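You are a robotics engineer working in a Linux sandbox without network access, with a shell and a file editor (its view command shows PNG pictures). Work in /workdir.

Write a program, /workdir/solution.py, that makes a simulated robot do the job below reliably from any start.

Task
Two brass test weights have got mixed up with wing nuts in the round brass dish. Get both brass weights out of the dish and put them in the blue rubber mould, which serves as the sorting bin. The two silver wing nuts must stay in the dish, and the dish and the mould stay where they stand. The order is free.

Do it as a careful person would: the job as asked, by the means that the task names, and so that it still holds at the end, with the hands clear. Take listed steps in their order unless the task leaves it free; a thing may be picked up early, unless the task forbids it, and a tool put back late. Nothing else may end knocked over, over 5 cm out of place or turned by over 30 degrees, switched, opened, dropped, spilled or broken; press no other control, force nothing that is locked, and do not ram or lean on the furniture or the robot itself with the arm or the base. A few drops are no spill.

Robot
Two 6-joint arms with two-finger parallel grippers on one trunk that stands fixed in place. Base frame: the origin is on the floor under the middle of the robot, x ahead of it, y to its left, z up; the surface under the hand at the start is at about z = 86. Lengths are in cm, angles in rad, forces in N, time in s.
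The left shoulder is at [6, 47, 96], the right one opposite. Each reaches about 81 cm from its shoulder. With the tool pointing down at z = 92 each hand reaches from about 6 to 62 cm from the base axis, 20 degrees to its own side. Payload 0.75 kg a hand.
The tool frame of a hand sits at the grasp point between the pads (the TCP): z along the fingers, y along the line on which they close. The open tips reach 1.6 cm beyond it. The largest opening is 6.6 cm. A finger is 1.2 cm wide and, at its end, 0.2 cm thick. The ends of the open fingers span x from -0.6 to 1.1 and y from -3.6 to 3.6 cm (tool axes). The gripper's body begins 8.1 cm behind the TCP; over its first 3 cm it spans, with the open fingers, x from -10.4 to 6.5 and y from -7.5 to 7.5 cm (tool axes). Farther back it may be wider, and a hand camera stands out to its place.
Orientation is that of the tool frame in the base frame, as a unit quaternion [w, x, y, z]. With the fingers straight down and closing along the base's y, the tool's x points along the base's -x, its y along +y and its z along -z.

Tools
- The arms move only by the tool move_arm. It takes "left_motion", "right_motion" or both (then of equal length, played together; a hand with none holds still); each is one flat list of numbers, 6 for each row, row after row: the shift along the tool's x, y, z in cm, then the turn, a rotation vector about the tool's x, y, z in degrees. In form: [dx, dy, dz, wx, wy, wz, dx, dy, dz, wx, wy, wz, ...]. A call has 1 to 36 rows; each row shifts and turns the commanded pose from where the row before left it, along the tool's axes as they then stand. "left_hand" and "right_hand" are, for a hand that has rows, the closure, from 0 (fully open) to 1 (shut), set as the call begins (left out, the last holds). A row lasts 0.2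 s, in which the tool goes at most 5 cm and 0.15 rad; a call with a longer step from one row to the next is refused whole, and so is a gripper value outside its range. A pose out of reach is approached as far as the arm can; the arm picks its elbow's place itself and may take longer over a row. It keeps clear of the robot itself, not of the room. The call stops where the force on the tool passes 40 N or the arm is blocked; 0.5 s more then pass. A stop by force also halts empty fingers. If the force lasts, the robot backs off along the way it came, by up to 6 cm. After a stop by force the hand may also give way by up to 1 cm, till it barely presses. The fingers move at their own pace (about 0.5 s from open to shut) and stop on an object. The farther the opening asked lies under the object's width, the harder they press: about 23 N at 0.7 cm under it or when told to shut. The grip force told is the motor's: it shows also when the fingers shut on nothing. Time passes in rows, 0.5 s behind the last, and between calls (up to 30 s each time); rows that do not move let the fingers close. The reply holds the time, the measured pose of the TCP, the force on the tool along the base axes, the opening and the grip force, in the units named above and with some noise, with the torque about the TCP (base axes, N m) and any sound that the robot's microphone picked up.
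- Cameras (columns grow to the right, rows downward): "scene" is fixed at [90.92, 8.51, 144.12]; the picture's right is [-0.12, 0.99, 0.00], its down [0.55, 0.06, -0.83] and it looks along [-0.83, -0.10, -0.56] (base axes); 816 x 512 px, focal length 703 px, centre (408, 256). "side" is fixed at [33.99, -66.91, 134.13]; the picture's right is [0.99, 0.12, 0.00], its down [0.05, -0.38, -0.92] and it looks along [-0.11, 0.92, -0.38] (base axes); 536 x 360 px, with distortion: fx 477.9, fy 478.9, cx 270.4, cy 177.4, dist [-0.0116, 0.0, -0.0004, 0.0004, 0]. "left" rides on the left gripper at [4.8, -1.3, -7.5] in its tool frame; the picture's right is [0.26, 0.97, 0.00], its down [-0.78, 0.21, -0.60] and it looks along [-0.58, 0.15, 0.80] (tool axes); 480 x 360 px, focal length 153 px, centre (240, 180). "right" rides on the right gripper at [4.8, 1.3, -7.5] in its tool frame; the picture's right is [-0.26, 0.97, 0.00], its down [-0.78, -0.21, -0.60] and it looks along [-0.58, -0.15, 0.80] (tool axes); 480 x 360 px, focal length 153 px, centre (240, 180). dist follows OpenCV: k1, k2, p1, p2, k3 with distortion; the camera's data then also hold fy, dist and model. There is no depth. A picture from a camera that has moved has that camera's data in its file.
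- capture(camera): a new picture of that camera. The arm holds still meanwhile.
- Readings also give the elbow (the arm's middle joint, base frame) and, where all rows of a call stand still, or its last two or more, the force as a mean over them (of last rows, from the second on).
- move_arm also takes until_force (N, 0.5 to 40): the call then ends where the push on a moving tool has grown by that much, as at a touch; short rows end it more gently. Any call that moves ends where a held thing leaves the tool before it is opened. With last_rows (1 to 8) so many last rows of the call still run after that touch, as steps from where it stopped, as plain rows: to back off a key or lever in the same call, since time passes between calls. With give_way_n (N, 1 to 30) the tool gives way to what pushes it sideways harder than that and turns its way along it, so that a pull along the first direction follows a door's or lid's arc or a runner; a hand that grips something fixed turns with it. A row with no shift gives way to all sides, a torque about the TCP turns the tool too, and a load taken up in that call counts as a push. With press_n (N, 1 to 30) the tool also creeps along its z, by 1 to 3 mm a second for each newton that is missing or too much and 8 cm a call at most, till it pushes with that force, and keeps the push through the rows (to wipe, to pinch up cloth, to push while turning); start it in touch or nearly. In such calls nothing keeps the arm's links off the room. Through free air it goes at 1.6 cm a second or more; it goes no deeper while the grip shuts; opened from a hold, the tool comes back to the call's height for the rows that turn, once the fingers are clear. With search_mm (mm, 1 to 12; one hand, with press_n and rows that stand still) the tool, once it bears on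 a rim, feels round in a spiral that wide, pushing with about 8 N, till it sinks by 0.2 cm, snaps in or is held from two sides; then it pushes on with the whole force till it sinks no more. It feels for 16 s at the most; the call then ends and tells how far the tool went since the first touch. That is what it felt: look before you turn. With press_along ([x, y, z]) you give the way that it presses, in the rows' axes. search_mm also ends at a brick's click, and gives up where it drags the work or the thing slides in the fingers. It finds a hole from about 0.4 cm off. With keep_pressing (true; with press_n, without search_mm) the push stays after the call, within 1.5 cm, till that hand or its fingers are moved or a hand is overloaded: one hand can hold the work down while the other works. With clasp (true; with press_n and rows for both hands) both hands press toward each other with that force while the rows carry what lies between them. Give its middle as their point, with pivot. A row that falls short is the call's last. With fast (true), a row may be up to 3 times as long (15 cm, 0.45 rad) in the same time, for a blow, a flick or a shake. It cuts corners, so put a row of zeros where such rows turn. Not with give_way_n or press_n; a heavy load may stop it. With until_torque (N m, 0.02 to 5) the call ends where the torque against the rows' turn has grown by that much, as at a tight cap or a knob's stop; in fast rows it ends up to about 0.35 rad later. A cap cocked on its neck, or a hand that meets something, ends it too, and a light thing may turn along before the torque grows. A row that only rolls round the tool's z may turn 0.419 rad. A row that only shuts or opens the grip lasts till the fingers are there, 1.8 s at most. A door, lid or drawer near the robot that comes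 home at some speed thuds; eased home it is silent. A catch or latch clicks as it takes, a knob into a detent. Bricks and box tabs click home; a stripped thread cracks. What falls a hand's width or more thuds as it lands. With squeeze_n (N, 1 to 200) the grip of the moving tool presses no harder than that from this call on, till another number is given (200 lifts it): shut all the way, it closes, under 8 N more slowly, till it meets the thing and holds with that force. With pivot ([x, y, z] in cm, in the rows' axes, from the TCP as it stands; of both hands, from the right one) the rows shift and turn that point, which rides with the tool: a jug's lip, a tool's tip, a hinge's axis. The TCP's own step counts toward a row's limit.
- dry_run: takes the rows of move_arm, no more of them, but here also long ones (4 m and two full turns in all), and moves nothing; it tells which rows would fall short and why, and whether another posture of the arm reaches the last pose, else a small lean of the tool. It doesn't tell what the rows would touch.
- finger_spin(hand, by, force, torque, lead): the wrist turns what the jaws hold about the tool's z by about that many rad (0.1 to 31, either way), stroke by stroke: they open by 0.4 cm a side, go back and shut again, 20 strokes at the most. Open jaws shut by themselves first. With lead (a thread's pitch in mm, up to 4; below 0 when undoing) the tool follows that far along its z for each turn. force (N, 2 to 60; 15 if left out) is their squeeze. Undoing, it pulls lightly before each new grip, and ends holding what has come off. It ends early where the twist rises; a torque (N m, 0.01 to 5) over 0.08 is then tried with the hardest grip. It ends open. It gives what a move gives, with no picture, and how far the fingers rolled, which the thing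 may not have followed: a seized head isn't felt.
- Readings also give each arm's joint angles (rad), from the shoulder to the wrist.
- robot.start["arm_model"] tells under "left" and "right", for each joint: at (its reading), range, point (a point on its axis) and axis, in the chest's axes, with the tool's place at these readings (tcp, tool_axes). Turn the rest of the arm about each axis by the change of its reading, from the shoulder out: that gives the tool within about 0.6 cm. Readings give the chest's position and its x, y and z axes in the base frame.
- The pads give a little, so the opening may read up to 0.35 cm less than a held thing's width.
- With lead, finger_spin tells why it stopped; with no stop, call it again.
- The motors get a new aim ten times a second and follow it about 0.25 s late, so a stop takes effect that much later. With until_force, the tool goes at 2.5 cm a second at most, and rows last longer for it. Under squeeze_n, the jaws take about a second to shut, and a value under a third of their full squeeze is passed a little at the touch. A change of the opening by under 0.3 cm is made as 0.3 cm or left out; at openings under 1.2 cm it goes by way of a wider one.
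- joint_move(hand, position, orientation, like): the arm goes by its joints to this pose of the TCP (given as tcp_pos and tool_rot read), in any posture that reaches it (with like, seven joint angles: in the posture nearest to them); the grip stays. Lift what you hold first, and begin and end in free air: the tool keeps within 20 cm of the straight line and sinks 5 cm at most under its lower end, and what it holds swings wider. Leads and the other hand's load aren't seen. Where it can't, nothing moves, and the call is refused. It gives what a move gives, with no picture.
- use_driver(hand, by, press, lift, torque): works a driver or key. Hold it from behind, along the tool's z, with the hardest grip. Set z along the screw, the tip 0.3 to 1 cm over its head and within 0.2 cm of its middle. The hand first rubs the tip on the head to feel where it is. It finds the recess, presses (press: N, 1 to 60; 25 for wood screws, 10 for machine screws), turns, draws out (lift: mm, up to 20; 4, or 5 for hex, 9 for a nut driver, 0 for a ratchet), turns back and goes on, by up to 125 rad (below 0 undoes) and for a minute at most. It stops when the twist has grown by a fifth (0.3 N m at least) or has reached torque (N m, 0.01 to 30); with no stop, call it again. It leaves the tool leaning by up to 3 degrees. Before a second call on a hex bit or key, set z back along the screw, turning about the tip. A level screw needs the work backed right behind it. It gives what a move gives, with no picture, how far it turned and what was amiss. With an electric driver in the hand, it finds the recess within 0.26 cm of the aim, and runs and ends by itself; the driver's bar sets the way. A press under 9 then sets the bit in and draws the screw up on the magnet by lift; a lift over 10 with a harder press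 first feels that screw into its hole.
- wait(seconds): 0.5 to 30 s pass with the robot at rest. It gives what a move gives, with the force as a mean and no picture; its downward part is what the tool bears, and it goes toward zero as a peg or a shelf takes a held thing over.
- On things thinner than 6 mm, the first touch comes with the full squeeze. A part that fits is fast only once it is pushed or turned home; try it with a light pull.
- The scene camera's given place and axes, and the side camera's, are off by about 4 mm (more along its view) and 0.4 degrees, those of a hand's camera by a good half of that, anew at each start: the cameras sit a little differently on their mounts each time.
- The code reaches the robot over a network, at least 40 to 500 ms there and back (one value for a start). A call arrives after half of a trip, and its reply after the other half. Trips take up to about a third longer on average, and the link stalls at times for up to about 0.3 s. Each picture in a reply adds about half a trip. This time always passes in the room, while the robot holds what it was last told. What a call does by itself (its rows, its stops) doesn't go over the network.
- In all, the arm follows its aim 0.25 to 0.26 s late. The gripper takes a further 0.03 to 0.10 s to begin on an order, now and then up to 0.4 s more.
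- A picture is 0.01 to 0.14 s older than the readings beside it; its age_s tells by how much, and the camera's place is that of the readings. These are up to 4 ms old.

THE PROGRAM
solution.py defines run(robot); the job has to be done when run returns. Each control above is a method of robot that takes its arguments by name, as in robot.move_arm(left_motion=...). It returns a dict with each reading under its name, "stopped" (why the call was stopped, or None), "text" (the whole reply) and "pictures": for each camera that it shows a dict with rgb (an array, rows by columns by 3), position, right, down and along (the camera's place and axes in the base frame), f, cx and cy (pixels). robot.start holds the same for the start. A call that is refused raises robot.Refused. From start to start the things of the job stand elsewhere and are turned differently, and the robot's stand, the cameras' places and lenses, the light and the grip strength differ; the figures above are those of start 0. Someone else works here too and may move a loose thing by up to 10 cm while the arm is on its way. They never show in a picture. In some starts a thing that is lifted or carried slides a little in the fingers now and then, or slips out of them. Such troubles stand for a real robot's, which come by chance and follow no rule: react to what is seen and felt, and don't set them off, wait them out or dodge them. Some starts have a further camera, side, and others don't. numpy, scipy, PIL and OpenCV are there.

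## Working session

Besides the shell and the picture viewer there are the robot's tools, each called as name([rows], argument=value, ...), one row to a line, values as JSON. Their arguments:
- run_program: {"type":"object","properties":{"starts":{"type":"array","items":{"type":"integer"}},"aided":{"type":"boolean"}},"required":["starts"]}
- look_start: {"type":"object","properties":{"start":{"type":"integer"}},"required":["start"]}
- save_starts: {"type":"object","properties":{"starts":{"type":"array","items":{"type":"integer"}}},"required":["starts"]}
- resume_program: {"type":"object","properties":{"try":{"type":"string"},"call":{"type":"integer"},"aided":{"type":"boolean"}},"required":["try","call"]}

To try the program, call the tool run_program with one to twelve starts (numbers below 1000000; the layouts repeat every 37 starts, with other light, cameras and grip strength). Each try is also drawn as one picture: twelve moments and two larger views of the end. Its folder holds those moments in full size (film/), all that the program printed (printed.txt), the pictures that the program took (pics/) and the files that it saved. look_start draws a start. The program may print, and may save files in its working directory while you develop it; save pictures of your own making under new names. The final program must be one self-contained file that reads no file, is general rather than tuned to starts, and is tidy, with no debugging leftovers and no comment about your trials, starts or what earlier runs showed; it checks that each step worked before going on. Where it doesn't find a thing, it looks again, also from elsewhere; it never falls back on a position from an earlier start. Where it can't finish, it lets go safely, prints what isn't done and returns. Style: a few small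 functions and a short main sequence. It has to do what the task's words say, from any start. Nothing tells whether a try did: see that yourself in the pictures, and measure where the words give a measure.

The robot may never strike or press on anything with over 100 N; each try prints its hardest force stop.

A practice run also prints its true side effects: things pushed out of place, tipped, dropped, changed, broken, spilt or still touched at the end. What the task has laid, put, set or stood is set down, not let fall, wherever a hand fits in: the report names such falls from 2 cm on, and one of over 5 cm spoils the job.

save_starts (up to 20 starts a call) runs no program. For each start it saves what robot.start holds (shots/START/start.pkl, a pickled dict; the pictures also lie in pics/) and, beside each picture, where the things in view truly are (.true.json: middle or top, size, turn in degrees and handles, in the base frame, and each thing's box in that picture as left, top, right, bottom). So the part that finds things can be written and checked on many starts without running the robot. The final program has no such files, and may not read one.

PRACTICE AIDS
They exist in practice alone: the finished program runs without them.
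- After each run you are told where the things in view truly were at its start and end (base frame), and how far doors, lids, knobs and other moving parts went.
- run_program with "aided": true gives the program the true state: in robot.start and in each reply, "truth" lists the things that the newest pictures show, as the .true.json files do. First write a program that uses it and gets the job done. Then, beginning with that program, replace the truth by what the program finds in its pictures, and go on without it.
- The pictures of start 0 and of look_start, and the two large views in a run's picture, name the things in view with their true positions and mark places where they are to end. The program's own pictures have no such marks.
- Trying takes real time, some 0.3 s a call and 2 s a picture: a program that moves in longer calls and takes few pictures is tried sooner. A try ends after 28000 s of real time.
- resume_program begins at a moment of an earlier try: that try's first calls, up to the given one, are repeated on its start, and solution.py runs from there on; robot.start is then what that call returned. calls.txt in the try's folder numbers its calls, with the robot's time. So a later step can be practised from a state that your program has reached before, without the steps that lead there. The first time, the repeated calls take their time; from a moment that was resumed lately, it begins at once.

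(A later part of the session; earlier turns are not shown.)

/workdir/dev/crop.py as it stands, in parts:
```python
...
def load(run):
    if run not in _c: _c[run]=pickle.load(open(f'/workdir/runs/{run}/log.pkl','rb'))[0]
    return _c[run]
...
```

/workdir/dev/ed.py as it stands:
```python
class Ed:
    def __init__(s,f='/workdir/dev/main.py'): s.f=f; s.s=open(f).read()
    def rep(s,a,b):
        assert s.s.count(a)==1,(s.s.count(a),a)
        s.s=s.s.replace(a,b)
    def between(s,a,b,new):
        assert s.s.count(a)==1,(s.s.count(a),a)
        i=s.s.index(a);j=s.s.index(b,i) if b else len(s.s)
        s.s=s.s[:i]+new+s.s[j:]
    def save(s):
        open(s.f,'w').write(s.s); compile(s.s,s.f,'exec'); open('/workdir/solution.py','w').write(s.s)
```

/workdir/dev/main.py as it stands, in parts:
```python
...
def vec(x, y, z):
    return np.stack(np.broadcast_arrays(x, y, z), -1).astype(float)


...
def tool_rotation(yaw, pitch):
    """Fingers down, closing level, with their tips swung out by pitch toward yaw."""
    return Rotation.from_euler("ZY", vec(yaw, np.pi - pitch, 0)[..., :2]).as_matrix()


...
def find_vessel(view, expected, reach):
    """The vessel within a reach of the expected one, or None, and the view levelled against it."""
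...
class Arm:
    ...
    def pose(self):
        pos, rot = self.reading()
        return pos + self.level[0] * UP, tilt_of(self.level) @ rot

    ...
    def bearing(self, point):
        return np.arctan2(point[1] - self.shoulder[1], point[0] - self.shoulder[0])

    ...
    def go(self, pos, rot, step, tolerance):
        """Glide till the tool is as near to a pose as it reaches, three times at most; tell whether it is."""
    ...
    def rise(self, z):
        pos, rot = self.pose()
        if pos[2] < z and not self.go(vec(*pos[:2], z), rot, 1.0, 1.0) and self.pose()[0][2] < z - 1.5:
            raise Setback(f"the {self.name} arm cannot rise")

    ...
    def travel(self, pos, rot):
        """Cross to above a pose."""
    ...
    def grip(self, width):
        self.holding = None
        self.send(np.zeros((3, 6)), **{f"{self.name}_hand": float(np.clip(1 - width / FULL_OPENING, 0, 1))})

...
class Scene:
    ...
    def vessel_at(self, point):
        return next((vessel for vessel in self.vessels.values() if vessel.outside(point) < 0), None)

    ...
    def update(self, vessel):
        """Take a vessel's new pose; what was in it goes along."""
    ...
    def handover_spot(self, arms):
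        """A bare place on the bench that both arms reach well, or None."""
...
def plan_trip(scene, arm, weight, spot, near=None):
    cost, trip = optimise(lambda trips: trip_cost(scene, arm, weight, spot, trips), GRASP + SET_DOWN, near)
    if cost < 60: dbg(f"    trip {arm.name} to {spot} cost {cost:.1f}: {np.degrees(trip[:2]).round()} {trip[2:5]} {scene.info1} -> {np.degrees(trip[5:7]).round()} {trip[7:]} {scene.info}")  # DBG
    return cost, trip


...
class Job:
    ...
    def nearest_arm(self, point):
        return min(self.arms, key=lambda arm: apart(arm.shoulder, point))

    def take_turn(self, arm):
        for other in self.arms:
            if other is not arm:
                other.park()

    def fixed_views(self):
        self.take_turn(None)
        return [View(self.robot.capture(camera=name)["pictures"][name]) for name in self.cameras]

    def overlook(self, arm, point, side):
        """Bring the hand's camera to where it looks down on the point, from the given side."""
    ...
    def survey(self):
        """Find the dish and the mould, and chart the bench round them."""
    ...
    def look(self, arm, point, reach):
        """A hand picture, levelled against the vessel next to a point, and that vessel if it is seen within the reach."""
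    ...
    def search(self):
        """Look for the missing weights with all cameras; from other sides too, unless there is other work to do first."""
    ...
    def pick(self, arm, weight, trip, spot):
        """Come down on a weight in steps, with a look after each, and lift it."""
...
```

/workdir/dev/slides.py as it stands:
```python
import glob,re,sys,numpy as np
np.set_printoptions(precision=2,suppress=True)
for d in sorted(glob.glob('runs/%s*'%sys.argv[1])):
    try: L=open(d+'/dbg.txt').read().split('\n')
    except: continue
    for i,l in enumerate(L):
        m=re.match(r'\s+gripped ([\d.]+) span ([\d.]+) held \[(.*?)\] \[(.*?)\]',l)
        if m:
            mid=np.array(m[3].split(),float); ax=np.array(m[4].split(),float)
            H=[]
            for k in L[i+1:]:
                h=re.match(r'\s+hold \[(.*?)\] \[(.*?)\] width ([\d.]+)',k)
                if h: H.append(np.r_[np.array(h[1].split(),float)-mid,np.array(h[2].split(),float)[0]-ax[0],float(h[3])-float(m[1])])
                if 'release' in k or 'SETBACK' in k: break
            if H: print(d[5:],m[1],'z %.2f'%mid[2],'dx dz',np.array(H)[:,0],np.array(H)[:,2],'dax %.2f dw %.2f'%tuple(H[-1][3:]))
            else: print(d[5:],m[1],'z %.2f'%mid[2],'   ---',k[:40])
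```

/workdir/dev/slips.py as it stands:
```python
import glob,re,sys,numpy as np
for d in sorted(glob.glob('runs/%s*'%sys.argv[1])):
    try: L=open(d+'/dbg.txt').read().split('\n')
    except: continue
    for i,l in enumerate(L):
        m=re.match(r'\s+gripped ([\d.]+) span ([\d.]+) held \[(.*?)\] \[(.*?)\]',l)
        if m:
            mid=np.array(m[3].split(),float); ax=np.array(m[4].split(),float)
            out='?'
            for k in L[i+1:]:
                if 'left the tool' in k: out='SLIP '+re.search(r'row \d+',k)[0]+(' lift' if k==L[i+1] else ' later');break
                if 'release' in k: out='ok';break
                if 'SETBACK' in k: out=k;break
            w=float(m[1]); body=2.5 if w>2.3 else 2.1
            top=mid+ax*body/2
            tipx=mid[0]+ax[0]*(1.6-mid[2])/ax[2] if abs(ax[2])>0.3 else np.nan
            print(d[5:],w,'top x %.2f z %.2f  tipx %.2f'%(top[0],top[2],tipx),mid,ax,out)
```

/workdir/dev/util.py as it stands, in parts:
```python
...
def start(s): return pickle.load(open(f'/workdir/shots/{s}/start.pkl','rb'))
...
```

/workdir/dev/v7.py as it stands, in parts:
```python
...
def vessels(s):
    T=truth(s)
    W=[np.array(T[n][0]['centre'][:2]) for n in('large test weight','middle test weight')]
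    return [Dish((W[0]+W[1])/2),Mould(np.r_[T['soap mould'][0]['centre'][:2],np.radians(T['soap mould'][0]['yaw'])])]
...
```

View /workdir/dev/a.png

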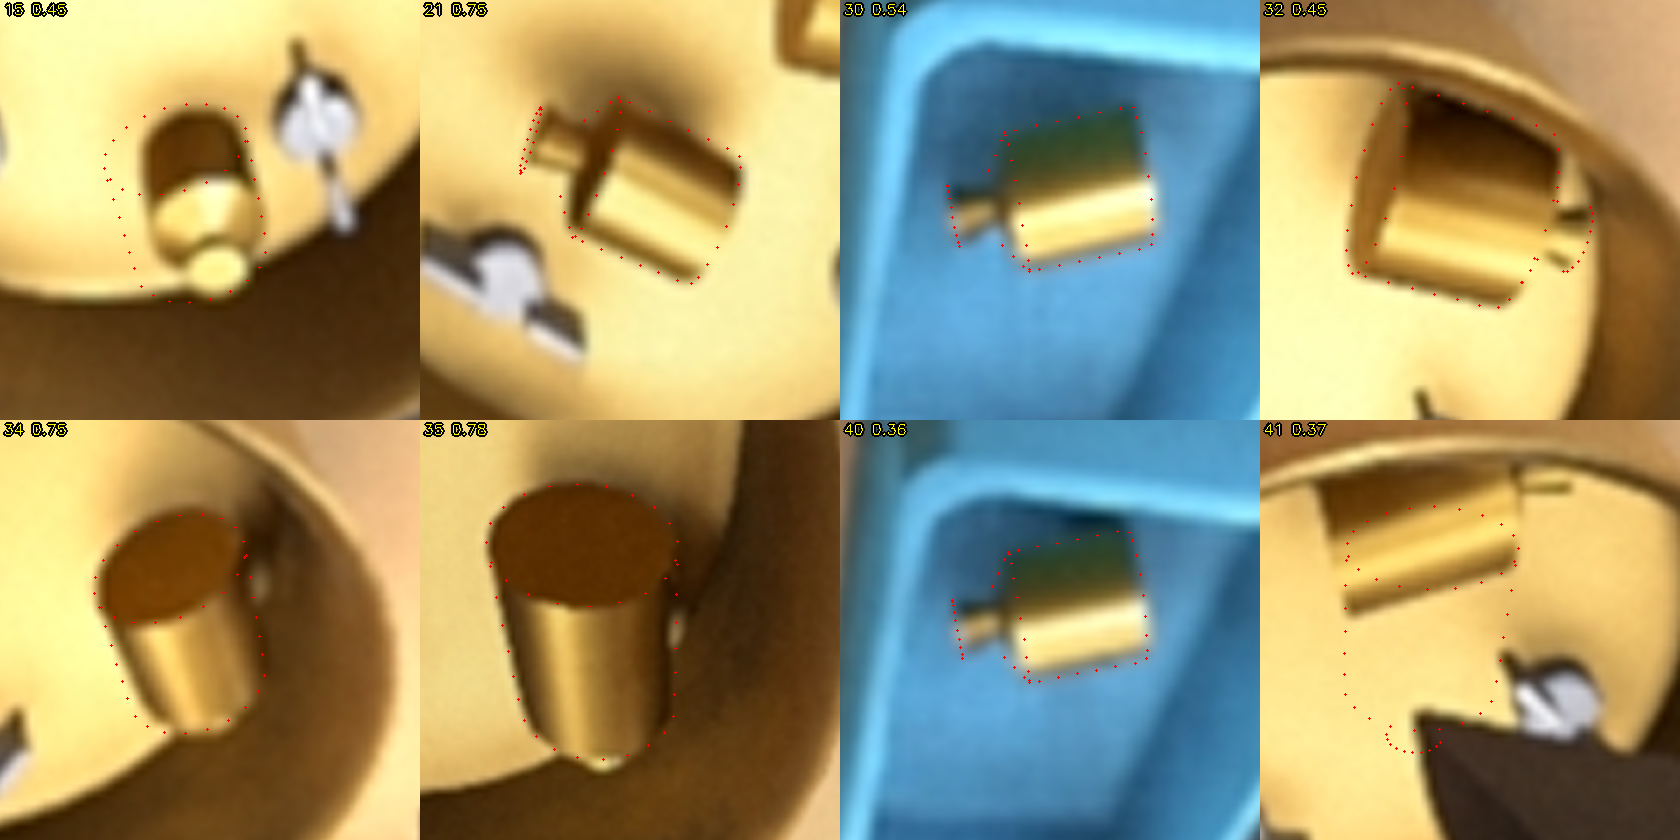

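```bash
cd /workdir/dev; cp main.py main_v3.py; python3 - <<'E'
from ed import Ed
e=Ed()
e.rep("(0.8, 1.7), (0.55, 1.6), (0.2, 0.75)]","(0.8, 1.7), (0.55, 2.1), (0.2, 0.75)]")
e.rep("+ 8 * np.maximum(1.4 - depth, 0) ** 2 +","+ 8 * (2.1 - depth) ** 2 +")
e.save()
E
```

```text
(no output)
```

run_program(starts=[3,24,29,21])

```text
start 3: the program ran to its end; ended at 141 s after 91 calls; force stops 0; side effects: none; picture: runs/017_start3/film.png
truly, at the start (base frame, cm): middle test weight middle [50.8, -12.6, 88.0], turned 7.0 degrees; soap mould middle [32.4, 8.5, 88.5], turned -70.0 degrees; large test weight middle [46.3, -17.2, 88.2], turned 7.0 degrees; diesel injector middle [40.5, 22.4, 92.5], turned 7.0 degrees; wing nut middle [45.8, -12.7, 87.2], turned 7.0 degrees; diesel injector middle [40.0, 26.4, 92.5], turned 7.0 degrees; brass dish middle [48.6, -14.9, 88.9], turned 7.0 degrees; diesel injector middle [39.6, 30.4, 92.5], turned 7.0 degrees; wing nut middle [51.3, -17.1, 87.2], turned 7.0 degrees; injector rack middle [39.8, 28.4, 88.0], turned 7.0 degrees; diesel injector middle [39.1, 34.3, 92.5], turned 7.0 degrees; workshop rag middle [45.6, -38.0, 86.1], its own corners [[39.5, -48.2, 86.1], [54.0, -45.9, 86.1], [51.5, -28.4, 86.1], [36.9, -30.7, 86.2]], 100% lying open; injector tester pump lever middle [66.8, 23.4, 109.9], turned to -0.0 degrees (shut 0.0, open 40.0); blow booth door middle [66.7, -38.2, 97.7], turned to 0.0 degrees (shut 0.0, open 105.0); battery charger switch middle [69.6, -12.5, 90.5], turned to -0.0 degrees (shut 0.0, open 70.0)
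truly, at the end (base frame, cm): middle test weight middle [32.3, 10.9, 88.1], turned 41.0 degrees; soap mould middle [32.4, 8.5, 88.5], turned -70.0 degrees; large test weight middle [33.4, 7.2, 88.3], turned 4.0 degrees; diesel injector middle [39.1, 34.3, 92.5], turned 7.0 degrees; diesel injector middle [39.6, 30.4, 92.5], turned 7.0 degrees; diesel injector middle [40.0, 26.4, 92.5], turned 7.0 degrees; diesel injector middle [40.5, 22.4, 92.5], turned 7.0 degrees; injector rack middle [39.8, 28.4, 88.0], turned 7.0 degrees; rusty pipe nipple middle [36.6, 47.9, 87.3], turned 97.0 degrees; rusty coach bolt middle [35.3, 53.5, 86.9], turned 97.0 degrees; workshop rag middle [45.6, -38.0, 86.1], its own corners [[39.5, -48.2, 86.1], [54.0, -45.9, 86.1], [51.5, -28.4, 86.1], [36.9, -30.7, 86.2]], 100% lying open; vice crank middle [33.2, -63.0, 94.3], turned to 0.0 degrees (shut 0.0, open 360.0); rusty hinge strap middle [35.2, 60.1, 86.4], turned 97.0 degrees; wing nut middle [45.8, -12.7, 87.2], turned 7.0 degrees; brass dish middle [48.6, -14.9, 88.9], turned 7.0 degrees; bench vice jaw middle [44.5, -61.7, 94.3], slid to 0.0 (shut 0.0, open 5.6)
truly, parts that move: injector tester pump lever turns from 0 (shut) to 40 (open) degrees: -0 at the start, -0 to -0 on the way, -0 at the end; blow booth door turns from 0 (shut) to 105 (open) degrees: 0 at the start, 0 to 0 on the way, 0 at the end; battery charger switch turns from 0 (shut) to 70 (open) degrees: -0 at the start, -0 to -0 on the way, -0 at the end; vice crank turns from 0 (shut) to 360 (open) degrees: 0 at the start, 0 to 0 on the way, 0 at the end; bench vice jaw slides from 0 (shut) to 56 (open) mm: 0 at the start, 0 to 0 on the way, 0 at the end; wire wheel switch turns from 0 (shut) to 70 (open)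 degrees: 0 at the start, 0 to 0 on the way, 0 at the end
Looking again: the weight slipped out.
Both weights are in the mould.

start 24: the program ran to its end; ended at 133 s after 88 calls; force stops 0; side effects: none; picture: runs/017_start24/film.png
truly, at the start (base frame, cm): middle test weight middle [46.3, 8.0, 88.0], turned 6.0 degrees; soap mould middle [48.1, 22.1, 88.5], turned 176.0 degrees; large test weight middle [41.7, 3.5, 88.2], turned 6.0 degrees; diesel injector middle [42.2, 33.3, 92.5], turned 6.0 degrees; diesel injector middle [41.8, 37.3, 92.5], turned 6.0 degrees; diesel injector middle [41.4, 41.2, 92.5], turned 6.0 degrees; diesel injector middle [41.0, 45.2, 92.5], turned 6.0 degrees; injector rack middle [41.6, 39.3, 88.0], turned 6.0 degrees; wing nut middle [41.3, 8.0, 87.2], turned 6.0 degrees; brass dish middle [44.0, 5.7, 88.9], turned 6.0 degrees; wing nut middle [46.7, 3.5, 87.2], turned 6.0 degrees; injector tester pump lever middle [68.5, 33.9, 109.9], turned to -0.0 degrees (shut 0.0, open 40.0); rusty pipe nipple middle [38.6, 58.8, 87.3], turned 96.0 degrees; workshop rag middle [46.6, -27.2, 86.1], its own corners [[40.3, -37.3, 86.1], [54.9, -35.2, 86.1], [52.6, -17.7, 86.1], [38.0, -19.8, 86.2]], 100% lying open; pressure pipe union middle [73.1, 39.9, 108.0], turned to 85.0 degrees (shut 0.0, open 85.0); rusty coach bolt middle [37.5, 64.5, 86.9], turned 96.0 degrees
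truly, at the end (base frame, cm): middle test weight middle [46.4, 20.8, 88.1], turned -127.0 degrees; soap mould middle [48.1, 22.1, 88.5], turned 176.0 degrees; large test weight middle [49.7, 23.2, 88.3], turned -75.0 degrees; diesel injector middle [42.2, 33.3, 92.5], turned 6.0 degrees; diesel injector middle [41.8, 37.3, 92.5], turned 6.0 degrees; vice crank middle [33.8, -52.0, 94.3], turned to 0.0 degrees (shut 0.0, open 360.0); diesel injector middle [41.4, 41.2, 92.5], turned 6.0 degrees; diesel injector middle [41.0, 45.2, 92.5], turned 6.0 degrees; injector rack middle [41.6, 39.3, 88.0], turned 6.0 degrees; bench vice jaw middle [45.2, -50.9, 94.3], slid to 0.0 (shut 0.0, open 5.6); workshop rag middle [46.6, -27.2, 86.1], its own corners [[40.3, -37.3, 86.1], [54.9, -35.2, 86.1], [52.6, -17.7, 86.1], [38.0, -19.8, 86.2]], 100% lying open; rusty pipe nipple middle [38.6, 58.8, 87.3], turned 96.0 degrees; wing nut middle [41.2, 8.3, 87.2], turned 4.0 degrees; brass dish middle [43.9, 5.8, 88.9], turned 6.0 degrees; rusty coach bolt middle [37.5, 64.5, 86.9], turned 96.0 degrees; wing nut middle [46.7, 3.5, 87.2], turned 6.0 degrees
truly, parts that move: injector tester pump lever turns from 0 (shut) to 40 (open) degrees: -0 at the start, -0 to -0 on the way, -0 at the end; pressure pipe union turns from 0 (shut) to 85 (open) degrees: 85 at the start, 85 to 85 on the way, 85 at the end; vice crank turns from 0 (shut) to 360 (open) degrees: 0 at the start, 0 to 0 on the way, 0 at the end; bench vice jaw slides from 0 (shut) to 56 (open) mm: 0 at the start, 0 to 0 on the way, 0 at the end; battery charger switch turns from 0 (shut) to 70 (open) degrees: -0 at the start, -0 to -0 on the way, -0 at the end; blow booth door turns from 0 (shut) to 105 (open) degrees: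 0 at the start, 0 to 0 on the way, 0 at the end
Looking again: the weight slipped out.
Both weights are in the mould.

start 29: the program ran to its end; ended at 103 s after 64 calls; force stops 0; side effects: none; picture: runs/017_start29/film.png
truly, at the start (base frame, cm): middle test weight middle [46.8, -25.4, 88.0], turned -6.0 degrees; soap mould middle [50.4, -9.2, 88.5], turned -9.0 degrees; large test weight middle [41.4, -28.8, 88.2], turned -6.0 degrees; brass dish middle [44.1, -27.1, 88.9], turned -6.0 degrees; workshop rag middle [36.9, -49.1, 86.1], its own corners [[28.7, -57.7, 86.1], [43.4, -58.6, 86.1], [44.7, -41.0, 86.1], [30.0, -40.0, 86.2]], 100% lying open; wing nut middle [41.9, -24.4, 87.2], turned -6.0 degrees; wing nut middle [46.4, -29.9, 87.2], turned -6.0 degrees; rusty coach bolt middle [46.9, 42.5, 86.9], turned 84.0 degrees; rusty hinge strap middle [48.1, 48.9, 86.4], turned 84.0 degrees; rusty pipe nipple middle [46.8, 36.7, 87.3], turned 84.0 degrees; blow booth door middle [57.4, -53.9, 97.7], turned to 0.0 degrees (shut 0.0, open 105.0); diesel injector middle [46.4, 22.9, 92.5], turned -6.0 degrees; diesel injector middle [45.9, 18.9, 92.5], turned -6.0 degrees; bench vice jaw middle [30.7, -71.9, 94.3], slid to 0.0 (shut 0.0, open 5.6); vice crank middle [19.4, -70.7, 94.3], turned to 0.0 degrees (shut 0.0, open 360.0); diesel injector middle [45.5, 15.0, 92.5], turned -6.0 degrees
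truly, at the end (base frame, cm): middle test weight middle [51.0, -7.9, 88.1], turned 30.0 degrees; soap mould middle [50.4, -9.2, 88.5], turned -9.0 degrees; large test weight middle [48.8, -10.0, 88.3], turned 39.0 degrees; wing nut middle [41.9, -24.4, 87.2], turned -6.0 degrees; brass dish middle [44.1, -27.1, 88.9], turned -6.0 degrees; diesel injector middle [46.4, 22.9, 92.5], turned -6.0 degrees; workshop rag middle [36.9, -49.1, 86.1], its own corners [[28.7, -57.7, 86.1], [43.4, -58.6, 86.1], [44.7, -41.0, 86.1], [30.0, -40.0, 86.2]], 100% lying open; diesel injector middle [45.9, 18.9, 92.5], turned -6.0 degrees; wing nut middle [46.4, -29.9, 87.2], turned -6.0 degrees; rusty pipe nipple middle [46.8, 36.7, 87.3], turned 84.0 degrees; diesel injector middle [45.5, 15.0, 92.5], turned -6.0 degrees; rusty coach bolt middle [46.9, 42.5, 86.9], turned 84.0 degrees; injector rack middle [45.7, 17.0, 88.0], turned -6.0 degrees; diesel injector middle [45.1, 11.0, 92.5], turned -6.0 degrees; rusty hinge strap middle [48.1, 48.9, 86.4], turned 84.0 degrees; blow booth door middle [57.4, -53.9, 97.7], turned to 0.0 degrees (shut 0.0, open 105.0)
truly, parts that move: blow booth door turns from 0 (shut) to 105 (open) degrees: 0 at the start, 0 to 0 on the way, 0 at the end; bench vice jaw slides from 0 (shut) to 56 (open) mm: 0 at the start, 0 to 0 on the way, 0 at the end; vice crank turns from 0 (shut) to 360 (open) degrees: 0 at the start, 0 to 0 on the way, 0 at the end; battery charger switch turns from 0 (shut) to 70 (open) degrees: -0 at the start, -0 to -0 on the way, -0 at the end; injector tester pump lever turns from 0 (shut) to 40 (open) degrees: -0 at the start, -0 to -0 on the way, -0 at the end; pressure pipe union turns from 0 (shut) to 85 (open) degrees: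 85 at the start, 85 to 85 on the way, 85 at the end
Both weights are in the mould.

start 21: the program ran to its end; ended at 91 s after 67 calls; force stops 0; side effects: none; picture: runs/017_start21/film.png
truly, at the start (base frame, cm): middle test weight middle [39.4, -8.3, 88.0], turned 1.0 degrees; soap mould middle [40.6, 3.0, 88.5], turned -180.0 degrees; large test weight middle [34.5, -12.4, 88.2], turned 1.0 degrees; brass dish middle [36.9, -10.4, 88.9], turned 1.0 degrees; wing nut middle [39.5, -12.8, 87.2], turned 1.0 degrees; wing nut middle [34.3, -7.9, 87.2], turned 1.0 degrees; workshop rag middle [43.3, -32.9, 86.1], its own corners [[36.3, -42.4, 86.1], [51.0, -41.4, 86.1], [50.1, -23.8, 86.1], [35.4, -24.8, 86.2]], 100% lying open; diesel injector middle [43.7, 27.8, 92.5], turned 1.0 degrees; diesel injector middle [43.6, 31.8, 92.5], turned 1.0 degrees; diesel injector middle [43.5, 35.8, 92.5], turned 1.0 degrees; blow booth door middle [64.3, -34.9, 97.7], turned to 0.0 degrees (shut 0.0, open 105.0); injector rack middle [43.6, 33.8, 88.0], turned 1.0 degrees; diesel injector middle [43.5, 39.8, 92.5], turned 1.0 degrees; vice crank middle [28.7, -56.6, 94.3], turned to 0.0 degrees (shut 0.0, open 360.0); battery charger switch middle [69.5, -9.6, 90.5], turned to -0.0 degrees (shut 0.0, open 70.0); bench vice jaw middle [40.1, -56.3, 94.3], slid to 0.0 (shut 0.0, open 5.6)
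truly, at the end (base frame, cm): middle test weight middle [42.9, 4.2, 88.1], turned 27.0 degrees; soap mould middle [40.6, 3.0, 88.5], turned -180.0 degrees; large test weight middle [39.3, 2.3, 88.3], turned 52.0 degrees; diesel injector middle [43.6, 31.8, 92.5], turned 1.0 degrees; diesel injector middle [43.5, 35.8, 92.5], turned 1.0 degrees; diesel injector middle [43.7, 27.8, 92.5], turned 1.0 degrees; diesel injector middle [43.5, 39.8, 92.5], turned 1.0 degrees; vice crank middle [28.7, -56.6, 94.3], turned to 0.0 degrees (shut 0.0, open 360.0); injector rack middle [43.6, 33.8, 88.0], turned 1.0 degrees; workshop rag middle [43.3, -32.9, 86.1], its own corners [[36.3, -42.4, 86.1], [51.0, -41.4, 86.1], [50.1, -23.8, 86.1], [35.4, -24.8, 86.2]], 100% lying open; bench vice jaw middle [40.1, -56.3, 94.3], slid to 0.0 (shut 0.0, open 5.6); wing nut middle [39.5, -12.8, 87.2], turned 1.0 degrees; brass dish middle [36.9, -10.4, 88.9], turned 1.0 degrees; wing nut middle [34.3, -7.9, 87.2], turned 1.0 degrees; rusty pipe nipple middle [42.1, 53.6, 87.3], turned 91.0 degrees; rusty coach bolt middle [41.4, 59.3, 86.9], turned 91.0 degrees
truly, parts that move: blow booth door turns from 0 (shut) to 105 (open) degrees: 0 at the start, 0 to 0 on the way, 0 at the end; vice crank turns from 0 (shut) to 360 (open) degrees: 0 at the start, 0 to 0 on the way, 0 at the end; battery charger switch turns from 0 (shut) to 70 (open) degrees: -0 at the start, -0 to -0 on the way, -0 at the end; bench vice jaw slides from 0 (shut) to 56 (open) mm: 0 at the start, 0 to 0 on the way, 0 at the end; injector tester pump lever turns from 0 (shut) to 40 (open) degrees: -0 at the start, -0 to -0 on the way, -0 at the end
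Both weights are in the mould.
```

```bash
cd /workdir; python3 dev/slips.py 017; python3 dev/slides.py 017
```

```text
017_start21 2.48 top x 0.54 z -0.24  tipx 0.58 [0.57 0.01 1.01] [-0.02  0.02 -1.  ] ok
017_start21 2.08 top x 0.08 z -0.02  tipx 0.55 [0.37 0.09 0.99] [-0.28 -0.   -0.96] ok
017_start24 2.48 top x 0.42 z -0.10  tipx 0.30 [ 0.33 -0.02  1.15] [ 0.07  0.01 -1.  ] SLIP row 7 lift
017_start24 2.08 top x -0.07 z -0.10  tipx 0.40 [0.21 0.15 0.91] [-0.27 -0.   -0.96] ok
017_start24 2.48 top x 0.91 z 0.00  tipx 0.82 [ 0.84 -0.11  1.25] [ 0.06  0.   -1.  ] ok
017_start29 2.5 top x 0.58 z -0.48  tipx 0.46 [ 0.51 -0.06  0.77] [ 0.06  0.02 -1.  ] ok
017_start29 2.07 top x -0.01 z -0.28  tipx 0.41 [ 0.22 -0.05  0.75] [-0.22  0.   -0.98] ok
017_start3 2.48 top x 0.57 z -0.17  tipx 0.61 [ 0.6  -0.03  1.08] [-0.02  0.01 -1.  ] ok
017_start3 2.08 top x 0.15 z 0.01  tipx 0.80 [0.55 0.05 0.99] [-0.38  0.   -0.93] SLIP row 7 lift
017_start3 2.08 top x 0.02 z 0.13  tipx 0.63 [ 0.42 -0.01  1.1 ] [-0.38 -0.   -0.92] ok
017_start21 2.48 z 1.01 dx dz [-0.16 -0.11 -0.27 -0.43] [0.19 0.18 0.33 0.49] dax 0.05 dw 0.00
017_start21 2.08 z 0.99 dx dz [ 0.08 -0.1  -0.02 -0.06] [0.16 0.22 0.11 0.22] dax -0.04 dw 0.00
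017_start24 2.48 z 1.15    --- SETBACK the weight slipped out
017_start24 2.08 z 0.91 dx dz [-0.12 -0.06 -0.06 -0.06] [-0.04 -0.13 -0.07 -0.16] dax -0.02 dw 0.00
017_start24 2.48 z 1.25 dx dz [ 0.07  0.   -0.02 -0.19] [-0.03  0.04  0.15  0.03] dax 0.12 dw 0.00
017_start29 2.5 z 0.77 dx dz [-0.09 -0.08 -0.06 -0.11] [0.25 0.2  0.26 0.29] dax 0.01 dw 0.00
017_start29 2.07 z 0.75 dx dz [-0.15 -0.15 -0.2  -0.07] [0.37 0.45 0.45 0.33] dax -0.04 dw 0.00
017_start3 2.48 z 1.08 dx dz [-0.05 -0.13  0.03  0.36] [0.07 0.21 0.09 0.13] dax -0.01 dw 0.00
017_start3 2.08 z 0.99    --- SETBACK the weight slipped out
017_start3 2.08 z 1.10 dx dz [ 0.02  0.06  0.06 -0.13] [-0.11 -0.14 -0.19  0.19] dax 0.06 dw 0.00
```

```bash
cd /workdir; grep -v "^      err\|^    at +\|^      dish\|^      mould\|handover\|^    trip\|hold \[" runs/016_start39/dbg.txt | cut -c1-150 | awk '/weights \[/{ if (match($0,/0\.[4-9]|1\.[0-9]/) && RSTART<index($0,"]")) print; next} {print}' | head -150
```

```text
  inspect dish [54.49 -8.54 86.4 ] right 0.0 missing ['large', 'small']
      weights [1.0, 0.58, 0.85, 0.73] large [ 52.5  -10.63  87.64] [-0. -0.  1.]
      weights [0.85, 0.73] small [57.38 -6.41 87.46] [-0. -0.  1.]
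TRIP large [ 52.5  -10.63  87.64] [-0. -0.  1.]
    ROUTE right None [48.4, 9.1, 53.7, 10.1]
      track large by [ 0.02  0.   -0.11] axis [-0.01 -0.    1.  ] score 0.95
      track large by [0.04 0.09 0.06] axis [-0.01 -0.01  1.  ] score 0.98
      track large by [ 0.04  0.03 -0.06] axis [-0.02 -0.01  1.  ] score 1.00
      track large by [ 0.09  0.05 -0.14] axis [-0.03 -0.01  1.  ] score 1.01
    miss [-0.1   0.04  0.22]
    gripped 2.5 span 2.60 held [ 0.79 -0.09  2.11] [-0.16  0.01 -0.99]
    set down right at None cost 4.3: [19. 22.] [ 1.2   1.09 -2.32 -0.96] gap 0.58 tall 0.0 stretch 57.9 pos [41.34  5.59 91.35]
    STOP 57.53744494773496 stopped in row 2 (right hand): the held thing left the tool; the commanded pose is now the measured one [10.3, 9.2, 6.4] 30
SETBACK the weight slipped out
  inspect dish [54.27 -8.39 86.4 ] right 0.0 missing ['large', 'small']
      weights [0.6, 0.58, 0.86, 0.74] small [57.35 -6.41 87.46] [-0. -0.  1.]
      weights [0.54, 0.58] large [52.35 -5.37 87.71] [ 0.79 -0.61  0.01]
TRIP small [57.35 -6.41 87.46] [-0. -0.  1.]
    ROUTE right None [53.6, 6.0]
      track small by [-0.01 -0.08  0.09] axis [-0.01 -0.    1.  ] score 0.92
      track small by [ 0.18  0.16 -0.1 ] axis [-0.   -0.01  1.  ] score 0.83
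      track small by [ 0.11 -0.01 -0.12] axis [ 0.   -0.01  1.  ] score 1.05
      track small by [ 0.02 -0.02  0.04] axis [-0.   -0.01  1.  ] score 1.03
    miss [-0.09  0.04 -0.15]
    gripped 2.11 span 2.11 held [ 0.4  -0.08  1.42] [-0.44 -0.01 -0.9 ]
    STOP 57.574757668393985 stopped in row 7 (right hand): the held thing left the tool; the commanded pose is now the measured one [-3.1, -2.6, -0.2]
SETBACK the weight slipped out
  inspect dish [54.21 -8.34 86.4 ] right 0.0 missing ['large', 'small']
      weights [0.61, 0.41, 0.79, 0.6] small [57.37 -7.31 87.45] [-0. -0.  1.]
      weights [0.54, 0.41] large [51.64 -6.09 87.66] [-0. -0.  1.]
  inspect mould [43.62  6.45 86.5 ] left 0.0 missing ['large']
      weights [0.67, 0.48] large [51.41 -5.66 87.66] [ 0. -0.  1.]
TRIP small [56.92 -7.23 87.45] [-0. -0.  1.]
    ROUTE right None [41.1, 6.9]
      track small by [0.01 0.1  0.09] axis [-0. -0.  1.] score 0.85
      track small by [ 0.04 -0.04 -0.13] axis [-0.01 -0.    1.  ] score 0.93
      track small by [ 0.15  0.2  -0.12] axis [-0.01  0.    1.  ] score 1.02
      track small by [0.02 0.04 0.05] axis [-0.01  0.    1.  ] score 1.10
    miss [-0.09  0.07 -0.13]
    gripped 2.07 span 2.22 held [ 0.62 -0.11  1.47] [-0.42  0.01 -0.91]
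    set down right at None cost 3.9: [38. 28.] [ 1.2   1.07 -1.65  0.3 ] gap 0.57 tall 0.0 stretch 57.9 pos [41.61  6.8  90.28]
      track small by [ 0.04  0.12 -0.33] axis [-0.01  0.05  1.  ] score 0.92
    set down right at None cost 2.3: [47. 25.] [ 1.2   0.7  -1.78  0.56] gap 0.66 tall 0.0 stretch 57.3 pos [41.53  4.76 90.21]
      track small by [-0.04  0.04 -0.08] axis [-0.01  0.    1.  ] score 0.94
    set down right at None cost 3.0: [40. 30.] [ 1.2   0.86 -1.61  0.65] gap 0.63 tall 0.0 stretch 57.5 pos [42.17  5.88 90.41]
      track small by [-0.03 -0.09  0.03] axis [ 0.01 -0.05  1.  ] score 0.84
      track small by [ 0.05 -0.12  0.1 ] axis [ 0.01 -0.03  1.  ] score 0.87
    release at [42.16  6.19 88.44] [ 0.01 -0.03  1.  ] fall 0.86
  inspect mould [43.69  5.75 86.5 ] right 0.0 missing []
      weights [0.93, 0.6] small [42.35  6.08 87.56] [-0. -0.  1.]
TRIP large [51.52 -6.13 87.66] [ 0. -0.  1.]
    ROUTE right None [35.4, 12.5, 41.2, 14.1]
      track large by [0.46 0.36 0.  ] axis [ 0. -0.  1.] score 0.50
      track large by [-0.16 -0.19  0.07] axis [ 0.01 -0.    1.  ] score 0.38
SETBACK the large weight is no longer where it was
  inspect dish [54.35 -8.28 86.4 ] right 0.0 missing ['large', 'small']
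      weights [0.56, 0.54, 0.38, 0.43] large [51.76 -6.1  87.66] [ 0. -0.  1.]
  inspect mould [43.62  6.43 86.5 ] left 0.0 missing ['small']
      weights [0.79, 0.39] small [42.2   6.19 87.55] [-0.  0.  1.]
TRIP large [51.76 -6.1  87.66] [ 0. -0.  1.]
    ROUTE right None [36.2, 14.6, 41.9, 15.2]
      track large by [0.38 0.32 0.01] axis [-0. -0.  1.] score 0.53
      track large by [-0.1  -0.22 -0.1 ] axis [-0.01 -0.01  1.  ] score 0.38
SETBACK the large weight is no longer where it was
  inspect dish [54.34 -8.25 86.4 ] right 0.0 missing ['large', 'small']
      weights [0.54, 0.38, 0.36, 0.46] large [51.7  -6.09 87.66] [0. 0. 1.]
  inspect mould [43.61  6.42 86.5 ] left 0.0 missing ['large', 'small']
      weights [0.54, 0.07, 0.78, 0.47] small [42.16  6.21 87.55] [-0. -0.  1.]
      weights [0.67, 0.49] large [51.4  -5.73 87.65] [ 0. -0.  1.]
TRIP large [51.4  -5.73 87.65] [ 0. -0.  1.]
    ROUTE right None [33.7, 12.3, 39.2, 12.5]
      track large by [ 0.17 -0.26  0.1 ] axis [-0.   -0.01  1.  ] score 0.56
      track large by [ 0.01 -0.28 -0.01] axis [-0.   -0.01  1.  ] score 0.39
SETBACK the large weight is no longer where it was
  inspect dish [54.23 -8.24 86.4 ] right 0.0 missing ['large', 'small']
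      weights [0.54, 0.43, 0.34, 0.42] large [51.77 -6.11 87.66] [ 0. -0.  1.]
  inspect mould [43.6   6.43 86.5 ] left 0.0 missing ['large', 'small']
      weights [0.53, 0.28, 0.78, 0.48] small [42.15  6.14 87.55] [-0. -0.  1.]
      weights [0.41, 0.35] large [ 29.44 -26.92  87.24] [0. 0. 1.]
      weights [0.67, 0.48] large [51.39 -5.72 87.64] [ 0. -0.  1.]
TRIP large [51.39 -5.72 87.64] [ 0. -0.  1.]
    ROUTE right None [33.8, 12.9, 39.6, 14.6]
      track large by [ 0.18 -0.2   0.11] axis [-0.   -0.01  1.  ] score 0.46
      track large by [-0.07 -0.21 -0.1 ] axis [-0.   -0.01  1.  ] score 0.36
SETBACK the large weight is no longer where it was
  inspect dish [54.34 -8.22 86.4 ] right 0.0 missing ['large', 'small']
      weights [0.55, 0.43, 0.35, 0.46] large [51.64 -6.18 87.66] [ 0. -0.  1.]
  inspect mould [43.62  6.43 86.5 ] left 0.0 missing ['large', 'small']
      weights [0.56, 0.22, 0.79, 0.48] small [42.13  6.15 87.55] [-0. -0.  1.]
      weights [0.67, 0.49] large [51.42 -5.68 87.64] [ 0. -0.  1.]
TRIP large [51.42 -5.68 87.64] [ 0. -0.  1.]
    ROUTE right None [33.8, 13.0, 39.3, 14.4]
      track large by [ 0.21 -0.24  0.13] axis [ 0. -0.  1.] score 0.45
SETBACK the large weight is no longer where it was
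  inspect dish [54.24 -8.26 86.4 ] right 0.0 missing ['large', 'small']
      weights [0.52, 0.53, 0.34, 0.46] large [52.17 -5.41 87.7 ] [ 0.79 -0.61 -0.01]
  inspect mould [43.61  6.42 86.5 ] left 0.0 missing ['large', 'small']
      weights [0.57, 0.29, 0.8, 0.48] small [42.1   6.13 87.56] [ 0. -0.  1.]
      weights [0.67, 0.49] large [51.4  -5.73 87.64] [ 0. -0.  1.]
TRIP large [51.4  -5.73 87.64] [ 0. -0.  1.]
    ROUTE right None [33.8, 12.3, 39.6, 12.7]
      track large by [ 0.18 -0.23  0.11] axis [-0.   -0.01  1.  ] score 0.57
      track large by [-0.08 -0.18 -0.11] axis [-0.   -0.01  1.  ] score 0.40
SETBACK the large weight is no longer where it was
  inspect dish [54.24 -8.26 86.4 ] right 0.0 missing ['large', 'small']
      weights [0.55, 0.58, 0.33, 0.41] large [52.42 -5.38 87.71] [ 0.78 -0.62  0.01]
  inspect mould [43.62  6.41 86.5 ] left 0.0 missing ['small']
      weights [0.8, 0.48] small [42.11  6.12 87.55] [-0. -0.  1.]
TRIP large [52.42 -5.38 87.71] [ 0.78 -0.62  0.01]
    ROUTE right [ 39. -10.  86.] [59.8, 34.4, 63.3, 30.9]
      track large by [ 0.07  0.23 -0.1 ] axis [ 0.76 -0.64 -0.09] score 0.70
      track large by [-0.13 -0.23 -0.1 ] axis [ 0.76 -0.64 -0.07] score 0.75
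      track large by [-0.02  0.12 -0.06] axis [ 0.75 -0.66 -0.03] score 0.81
      track large by [-0.29 -0.22  0.12] axis [-0.72  0.69  0.03] score 0.85
    miss [ 0.35  0.22 -0.15]
    gripped 3.43 span 3.55 held [-0.03  0.36  0.66] [-0.7   0.6   0.38]
    set down right at [ 39. -10.  86.] cost 1.5: [-0. 29.] [ 1.2   0.32 -1.74  4.5 ] gap 0.72 tall 0.0 stretch 40.2 pos [ 38.7  -11.03  88.15]
      track large by [ 0.1  -0.01 -0.04] axis [0.17 0.98 0.  ] score 0.92
    set down right at [ 39. -10.  86.] cost 1.5: [ 0. 29.] [ 1.2   0.33 -2.61  3.72] gap 0.73 tall 0.0 stretch 40.0 pos [ 38.52 -11.02  88.2 ]
      track large by [ 0.06  0.06 -0.03] axis [0.18 0.98 0.02] score 1.01
    set down right at [ 39. -10.  86.] cost 1.5: [ 0. 29.] [ 1.2   0.32 -3.33  3.74] gap 0.72 tall 0.0 stretch 40.5 pos [ 38.47 -11.07  88.24]
      track large by [-0.32  0.18 -0.07] axis [ 0.35  0.94 -0.05] score 0.60
      track large by [ 0.16 -0.3   0.14] axis [ 0.56  0.83 -0.05] score 1.04
    release at [ 38.89 -11.01  87.99] [ 0.56  0.83 -0.05] fall 0.65
  inspect None [ 38.89 -11.01  87.99] right 0.0 missing ['large']
      weights [0.65, 0.77] large [ 38.72 -11.12  87.3 ] [-0.58 -0.81 -0.08]
TRIP large [ 38.72 -11.12  87.3 ] [-0.58 -0.81 -0.08]
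    ROUTE left None [6.7, 11.6]
      track large by [ 0.37 -0.02  0.12] axis [-0.6  -0.79 -0.11] score 0.80
      track large by [ 0.03  0.02 -0.1 ] axis [0.59 0.8  0.12] score 0.10
SETBACK the large weight is no longer where it was
  inspect None [ 38.2  -11.57  91.39] right 0.0 missing ['large', 'small']
      weights [0.68, 0.84, 0.52, 0.64] large [42.26 -4.41 87.31] [0.52 0.85 0.03]
  inspect None [42.26 -4.41 87.31] right 0.0 missing ['large', 'small']
      weights [0.57, 0.71, 0.54, 0.57] large [42.8  -4.25 87.3 ] [-0.5  -0.86 -0.09]
  inspect dish [53.39 -9.09 86.4 ] right 0.0 missing ['small']
  inspect mould [44.39  6.09 86.5 ] left 0.0 missing ['small']
      weights [0.84, 0.42] small [41.96  6.05 87.55] [-0. -0.  1.]
TRIP large [42.8  -4.25 87.3 ] [-0.5  -0.86 -0.09]
    ROUTE right [ 38. -12.  86.] [11.0, 11.3, 16.4, 7.7]
      track large by [ 0.04 -0.24  0.1 ] axis [-0.51 -0.85 -0.1 ] score 0.89
      track large by [-0.21 -0.04  0.05] axis [-0.51 -0.86 -0.07] score 0.96
      track large by [-0.1   0.12  0.05] axis [-0.52 -0.85 -0.05] score 0.91
      track large by [-0.07  0.01  0.08] axis [0.53 0.85 0.03] score 0.89
    miss [ 0.28 -0.07 -0.05]
    gripped 2.46 span 2.63 held [0.2  0.28 0.49] [-0.98 -0.02  0.18]
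    set down right at [ 38. -12.  86.] cost 0.9: [ 0. 10.] [ 1.2   0.32 -2.12  4.5 ] gap 0.72 tall 0.0 stretch 44.5 pos [ 37.54 -12.49  88.11]
      track large by [-0.04 -0.19  0.01] axis [-0.68 -0.72 -0.08] score 0.74
    set down right at [ 38. -12.  86.] cost 0.8: [0. 6.] [ 1.2   0.33 -1.15  4.45] gap 0.73 tall 0.0 stretch 47.9 pos [ 38.67 -11.13  88.07]
      track large by [ 0.1   0.08 -0.1 ] axis [-0.7  -0.72 -0.03] score 0.84
```

View /workdir/runs/016_start39/film.png

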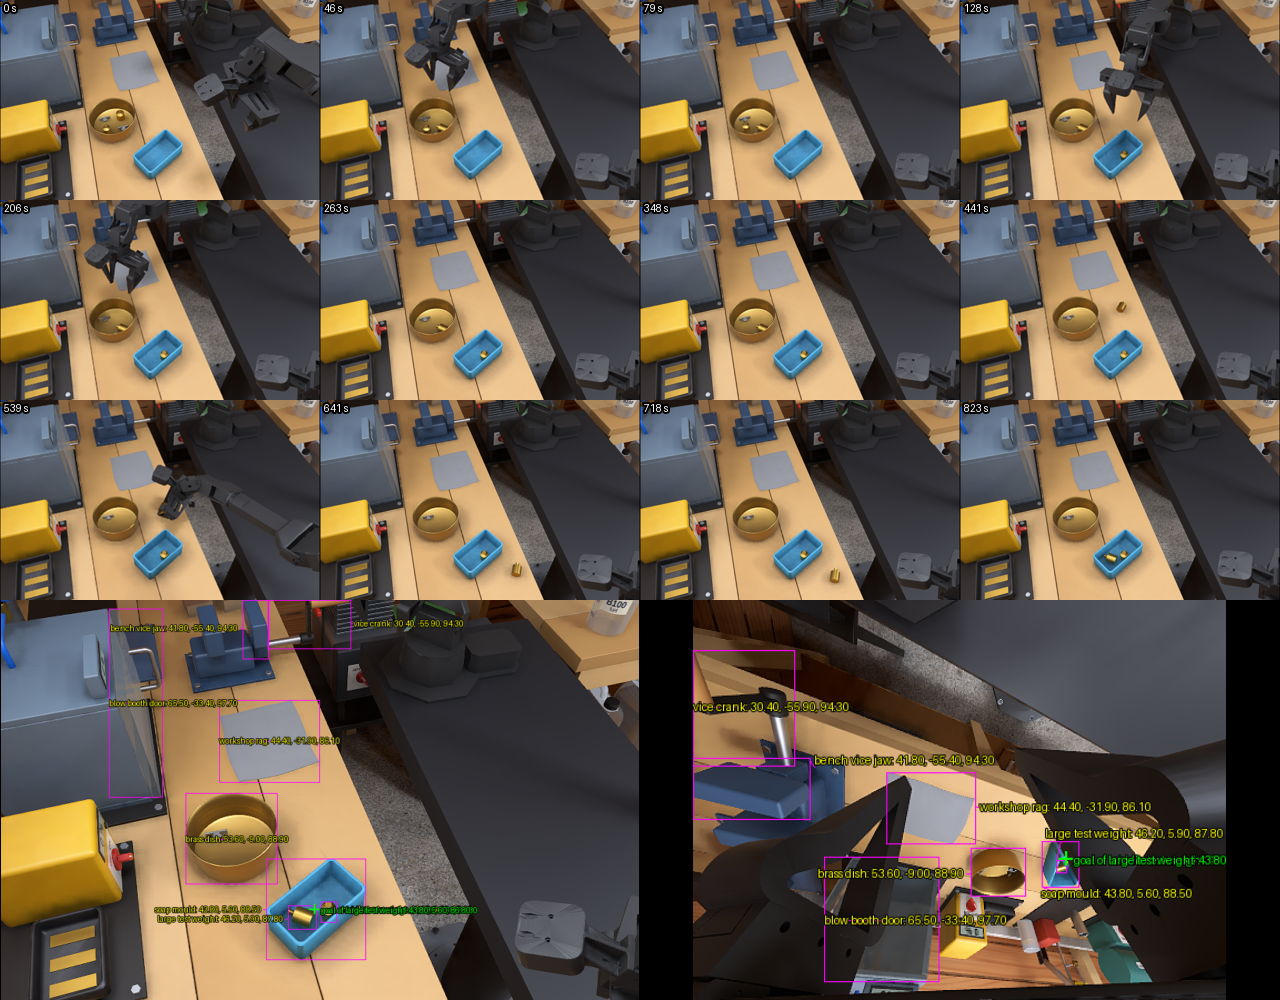

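```bash
cd /workdir; tail -22 runs/015_start32/solution.py; cat runs/015_start32/printed.txt | head; head -5 runs/016_start39/calls.txt | cut -c1-200; python3 -c "
import json;d=json.load(open('shots/0/pics/'+sorted(f for f in __import__('os').listdir('shots/0/pics') if f.endswith('true.json'))[0]))
print(type(d)); print([x for x in (d if isinstance(d,list) else d['things']) if 'weight' in str(x)][:2])"; nproc; df -h /workdir | tail -1
```

```text
import numpy as np
def run(robot):
    print(robot.start["text"][:1500])
    r=robot.move_arm(left_motion=[0,0,-1,0,0,0]*3)
    print(r["text"][:1500])
clock: 289.7
left_tcp_pos: [44.01, 8.84, 101.59]
left_tool_rot: [0.137, -0.077, 0.986, 0.051]
left_wrist_force: [7.0, -9.6, -1.8]
left_ft_torque: [0.05, 0.06, 0.06]
left_gripper_width: 6.61
left_gripper_force: 0.0
left_joint angles: [0.892, 0.628, 0.0, 0.813, -0.284, 1.627, 1.019]
left_elbow: [20.11, 29.5, 116.82]
right_tcp_pos: [23.96, -33.14, 108.87]
1 2.3 s move_arm
2 4.3 s move_arm
3 4.4 s capture
4 4.6 s capture
5 8.3 s move_arm
<class 'dict'>
[{'name': 'middle test weight', 'centre': [41.3, -4.4, 88.0], 'size': [2.2, 2.2, 3.2], 'yaw': 5.0, 'tilt': 0, 'foot_top_z': [86.4, 89.6]}, {'name': 'large test weight', 'centre': [36.6, -8.8, 88.2], 'size': [2.6, 2.6, 3.6], 'yaw': 5.0, 'tilt': 0, 'foot_top_z': [86.4, 90.0], 'box': [104, 111, 129, 130]}]
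2
/dev/vda        252G  2.6G   79G   4% /
```

```bash
cd /workdir/dev; cat ed.py; cat > harness_data.py <<'E'


def topple(job, rnd, where):
    sc = job.scene
    for size in list(sc.weights):
        try:
            weight = sc.weights[size]
            spot = sc.handover_spot(job.arms)
            cost, trip, arm = min([(*plan_trip(sc, a, weight, spot), a) for a in job.arms], key=lambda r: r[0])
            job.pick(arm, weight, trip, spot)
            pos, rot = arm.pose()
            place = where.pop(0)
            goal = {"dish": 0.6 * sc.vessels[Dish].middle + 0.4 * weight.middle, "mould": sc.vessels[Mould].middle, "bench": spot}[place]
            rot = tool_rotation(arm.bearing(goal) + rnd.uniform(-0.9, 0.9), trip[1] + 0.25)
            rot = Rotation.from_rotvec(rot[:, 0] * rnd.choice([-0.5, 0.5])).as_matrix() @ rot
            arm.rise(97)
            arm.go(vec(*goal[:2], 97), rot, 1.5, 1.0)
            arm.go(vec(*goal[:2], {"dish": 92.5, "mould": 93.5, "bench": 91}[place]), rot, 1.0, 1.0)
            arm.grip(arm.width + 1.5)
            arm.rise(99)
        except Setback as s:
            print("harness:", s)
            arm.rise(99)


def run(robot):
    job = Job(robot)
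    rnd = np.random.default_rng(int(abs(robot.start["left_tcp_pos"][0] * 100 + robot.start["right_tcp_pos"][1] * 1000)))
    job.survey()
    job.search()
    sc = job.scene
    topple(job, rnd, ["dish", rnd.choice(["dish", "dish", "mould", "bench"])][::rnd.choice([1, -1])])
    data = []
    job.take_turn(None)
    truth = {}
    def keep(view, name, arm):
        data.append((name, {k: v for k, v in view.__dict__.items() if k in ("rgb", "f", "centre", "eye", "axes", "pivot", "level")}, arm and arm.name, arm and arm.pose(), arm and arm.width, [v.pose for v in sc.vessels.values()]))
    capture = robot.capture
    class Spy:
        def __getattr__(self, k): return getattr(robot, k)
        def capture(self, camera):
            r = capture(camera=camera)
            truth.update({t["name"]: t for t in r["truth"] if "weight" in t["name"] or "dish" in t["name"] or "mould" in t["name"]})
            return r
    job.robot = Spy()
    for a in job.arms: a.robot = job.robot
    for view in job.fixed_views():
        for known in list(sc.vessels.values()):
            vessel, lv = find_vessel(view, known, 6)
            if vessel:
                sc.update(vessel)
                keep(lv, known.name, None)
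    for known in list(sc.vessels.values()):
        arm = job.nearest_arm(known.middle)
        for side in (0, 0.5, -0.5, 0.9, -0.9) if known.name == "dish" else (0,):
            job.overlook(arm, known.middle, side)
            view, vessel = job.look(arm, known.middle, 4)
            if vessel: keep(view, known.name, arm)
    for name, t in list(truth.items()):
        if "weight" in name:
            c = np.array(t["centre"], float)
            arm = job.nearest_arm(c)
            job.take_turn(arm)
            for k in range(3):
                rot = tool_rotation(arm.bearing(c) + rnd.uniform(-1.2, 1.2), rnd.uniform(0, 0.5))
                with suppress(Setback):
                    arm.travel(c, rot)
                    arm.grip(4.0)
                    arm.go(vec(*c[:2], (98, 95, 94.5)[k]), rot, 1.0, 1.0)
                    view, vessel = job.look(arm, c, 4)
                    if vessel or not sc.vessel_at(c): keep(view, sc.vessel_at(c).name if sc.vessel_at(c) else "bench", arm)
    print([t for n, t in truth.items() if "weight" in n])
    pickle.dump((data, truth), open("data.pkl", "wb"))
E
cat main.py harness_data.py > ../solution.py
```

```text
class Ed:
    def __init__(s,f='/workdir/dev/main.py'): s.f=f; s.s=open(f).read()
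    def rep(s,a,b):
        assert s.s.count(a)==1,(s.s.count(a),a)
        s.s=s.s.replace(a,b)
    def between(s,a,b,new):
        assert s.s.count(a)==1,(s.s.count(a),a)
        i=s.s.index(a);j=s.s.index(b,i) if b else len(s.s)
        s.s=s.s[:i]+new+s.s[j:]
    def save(s):
        open(s.f,'w').write(s.s); compile(s.s,s.f,'exec'); open('/workdir/solution.py','w').write(s.s)
```

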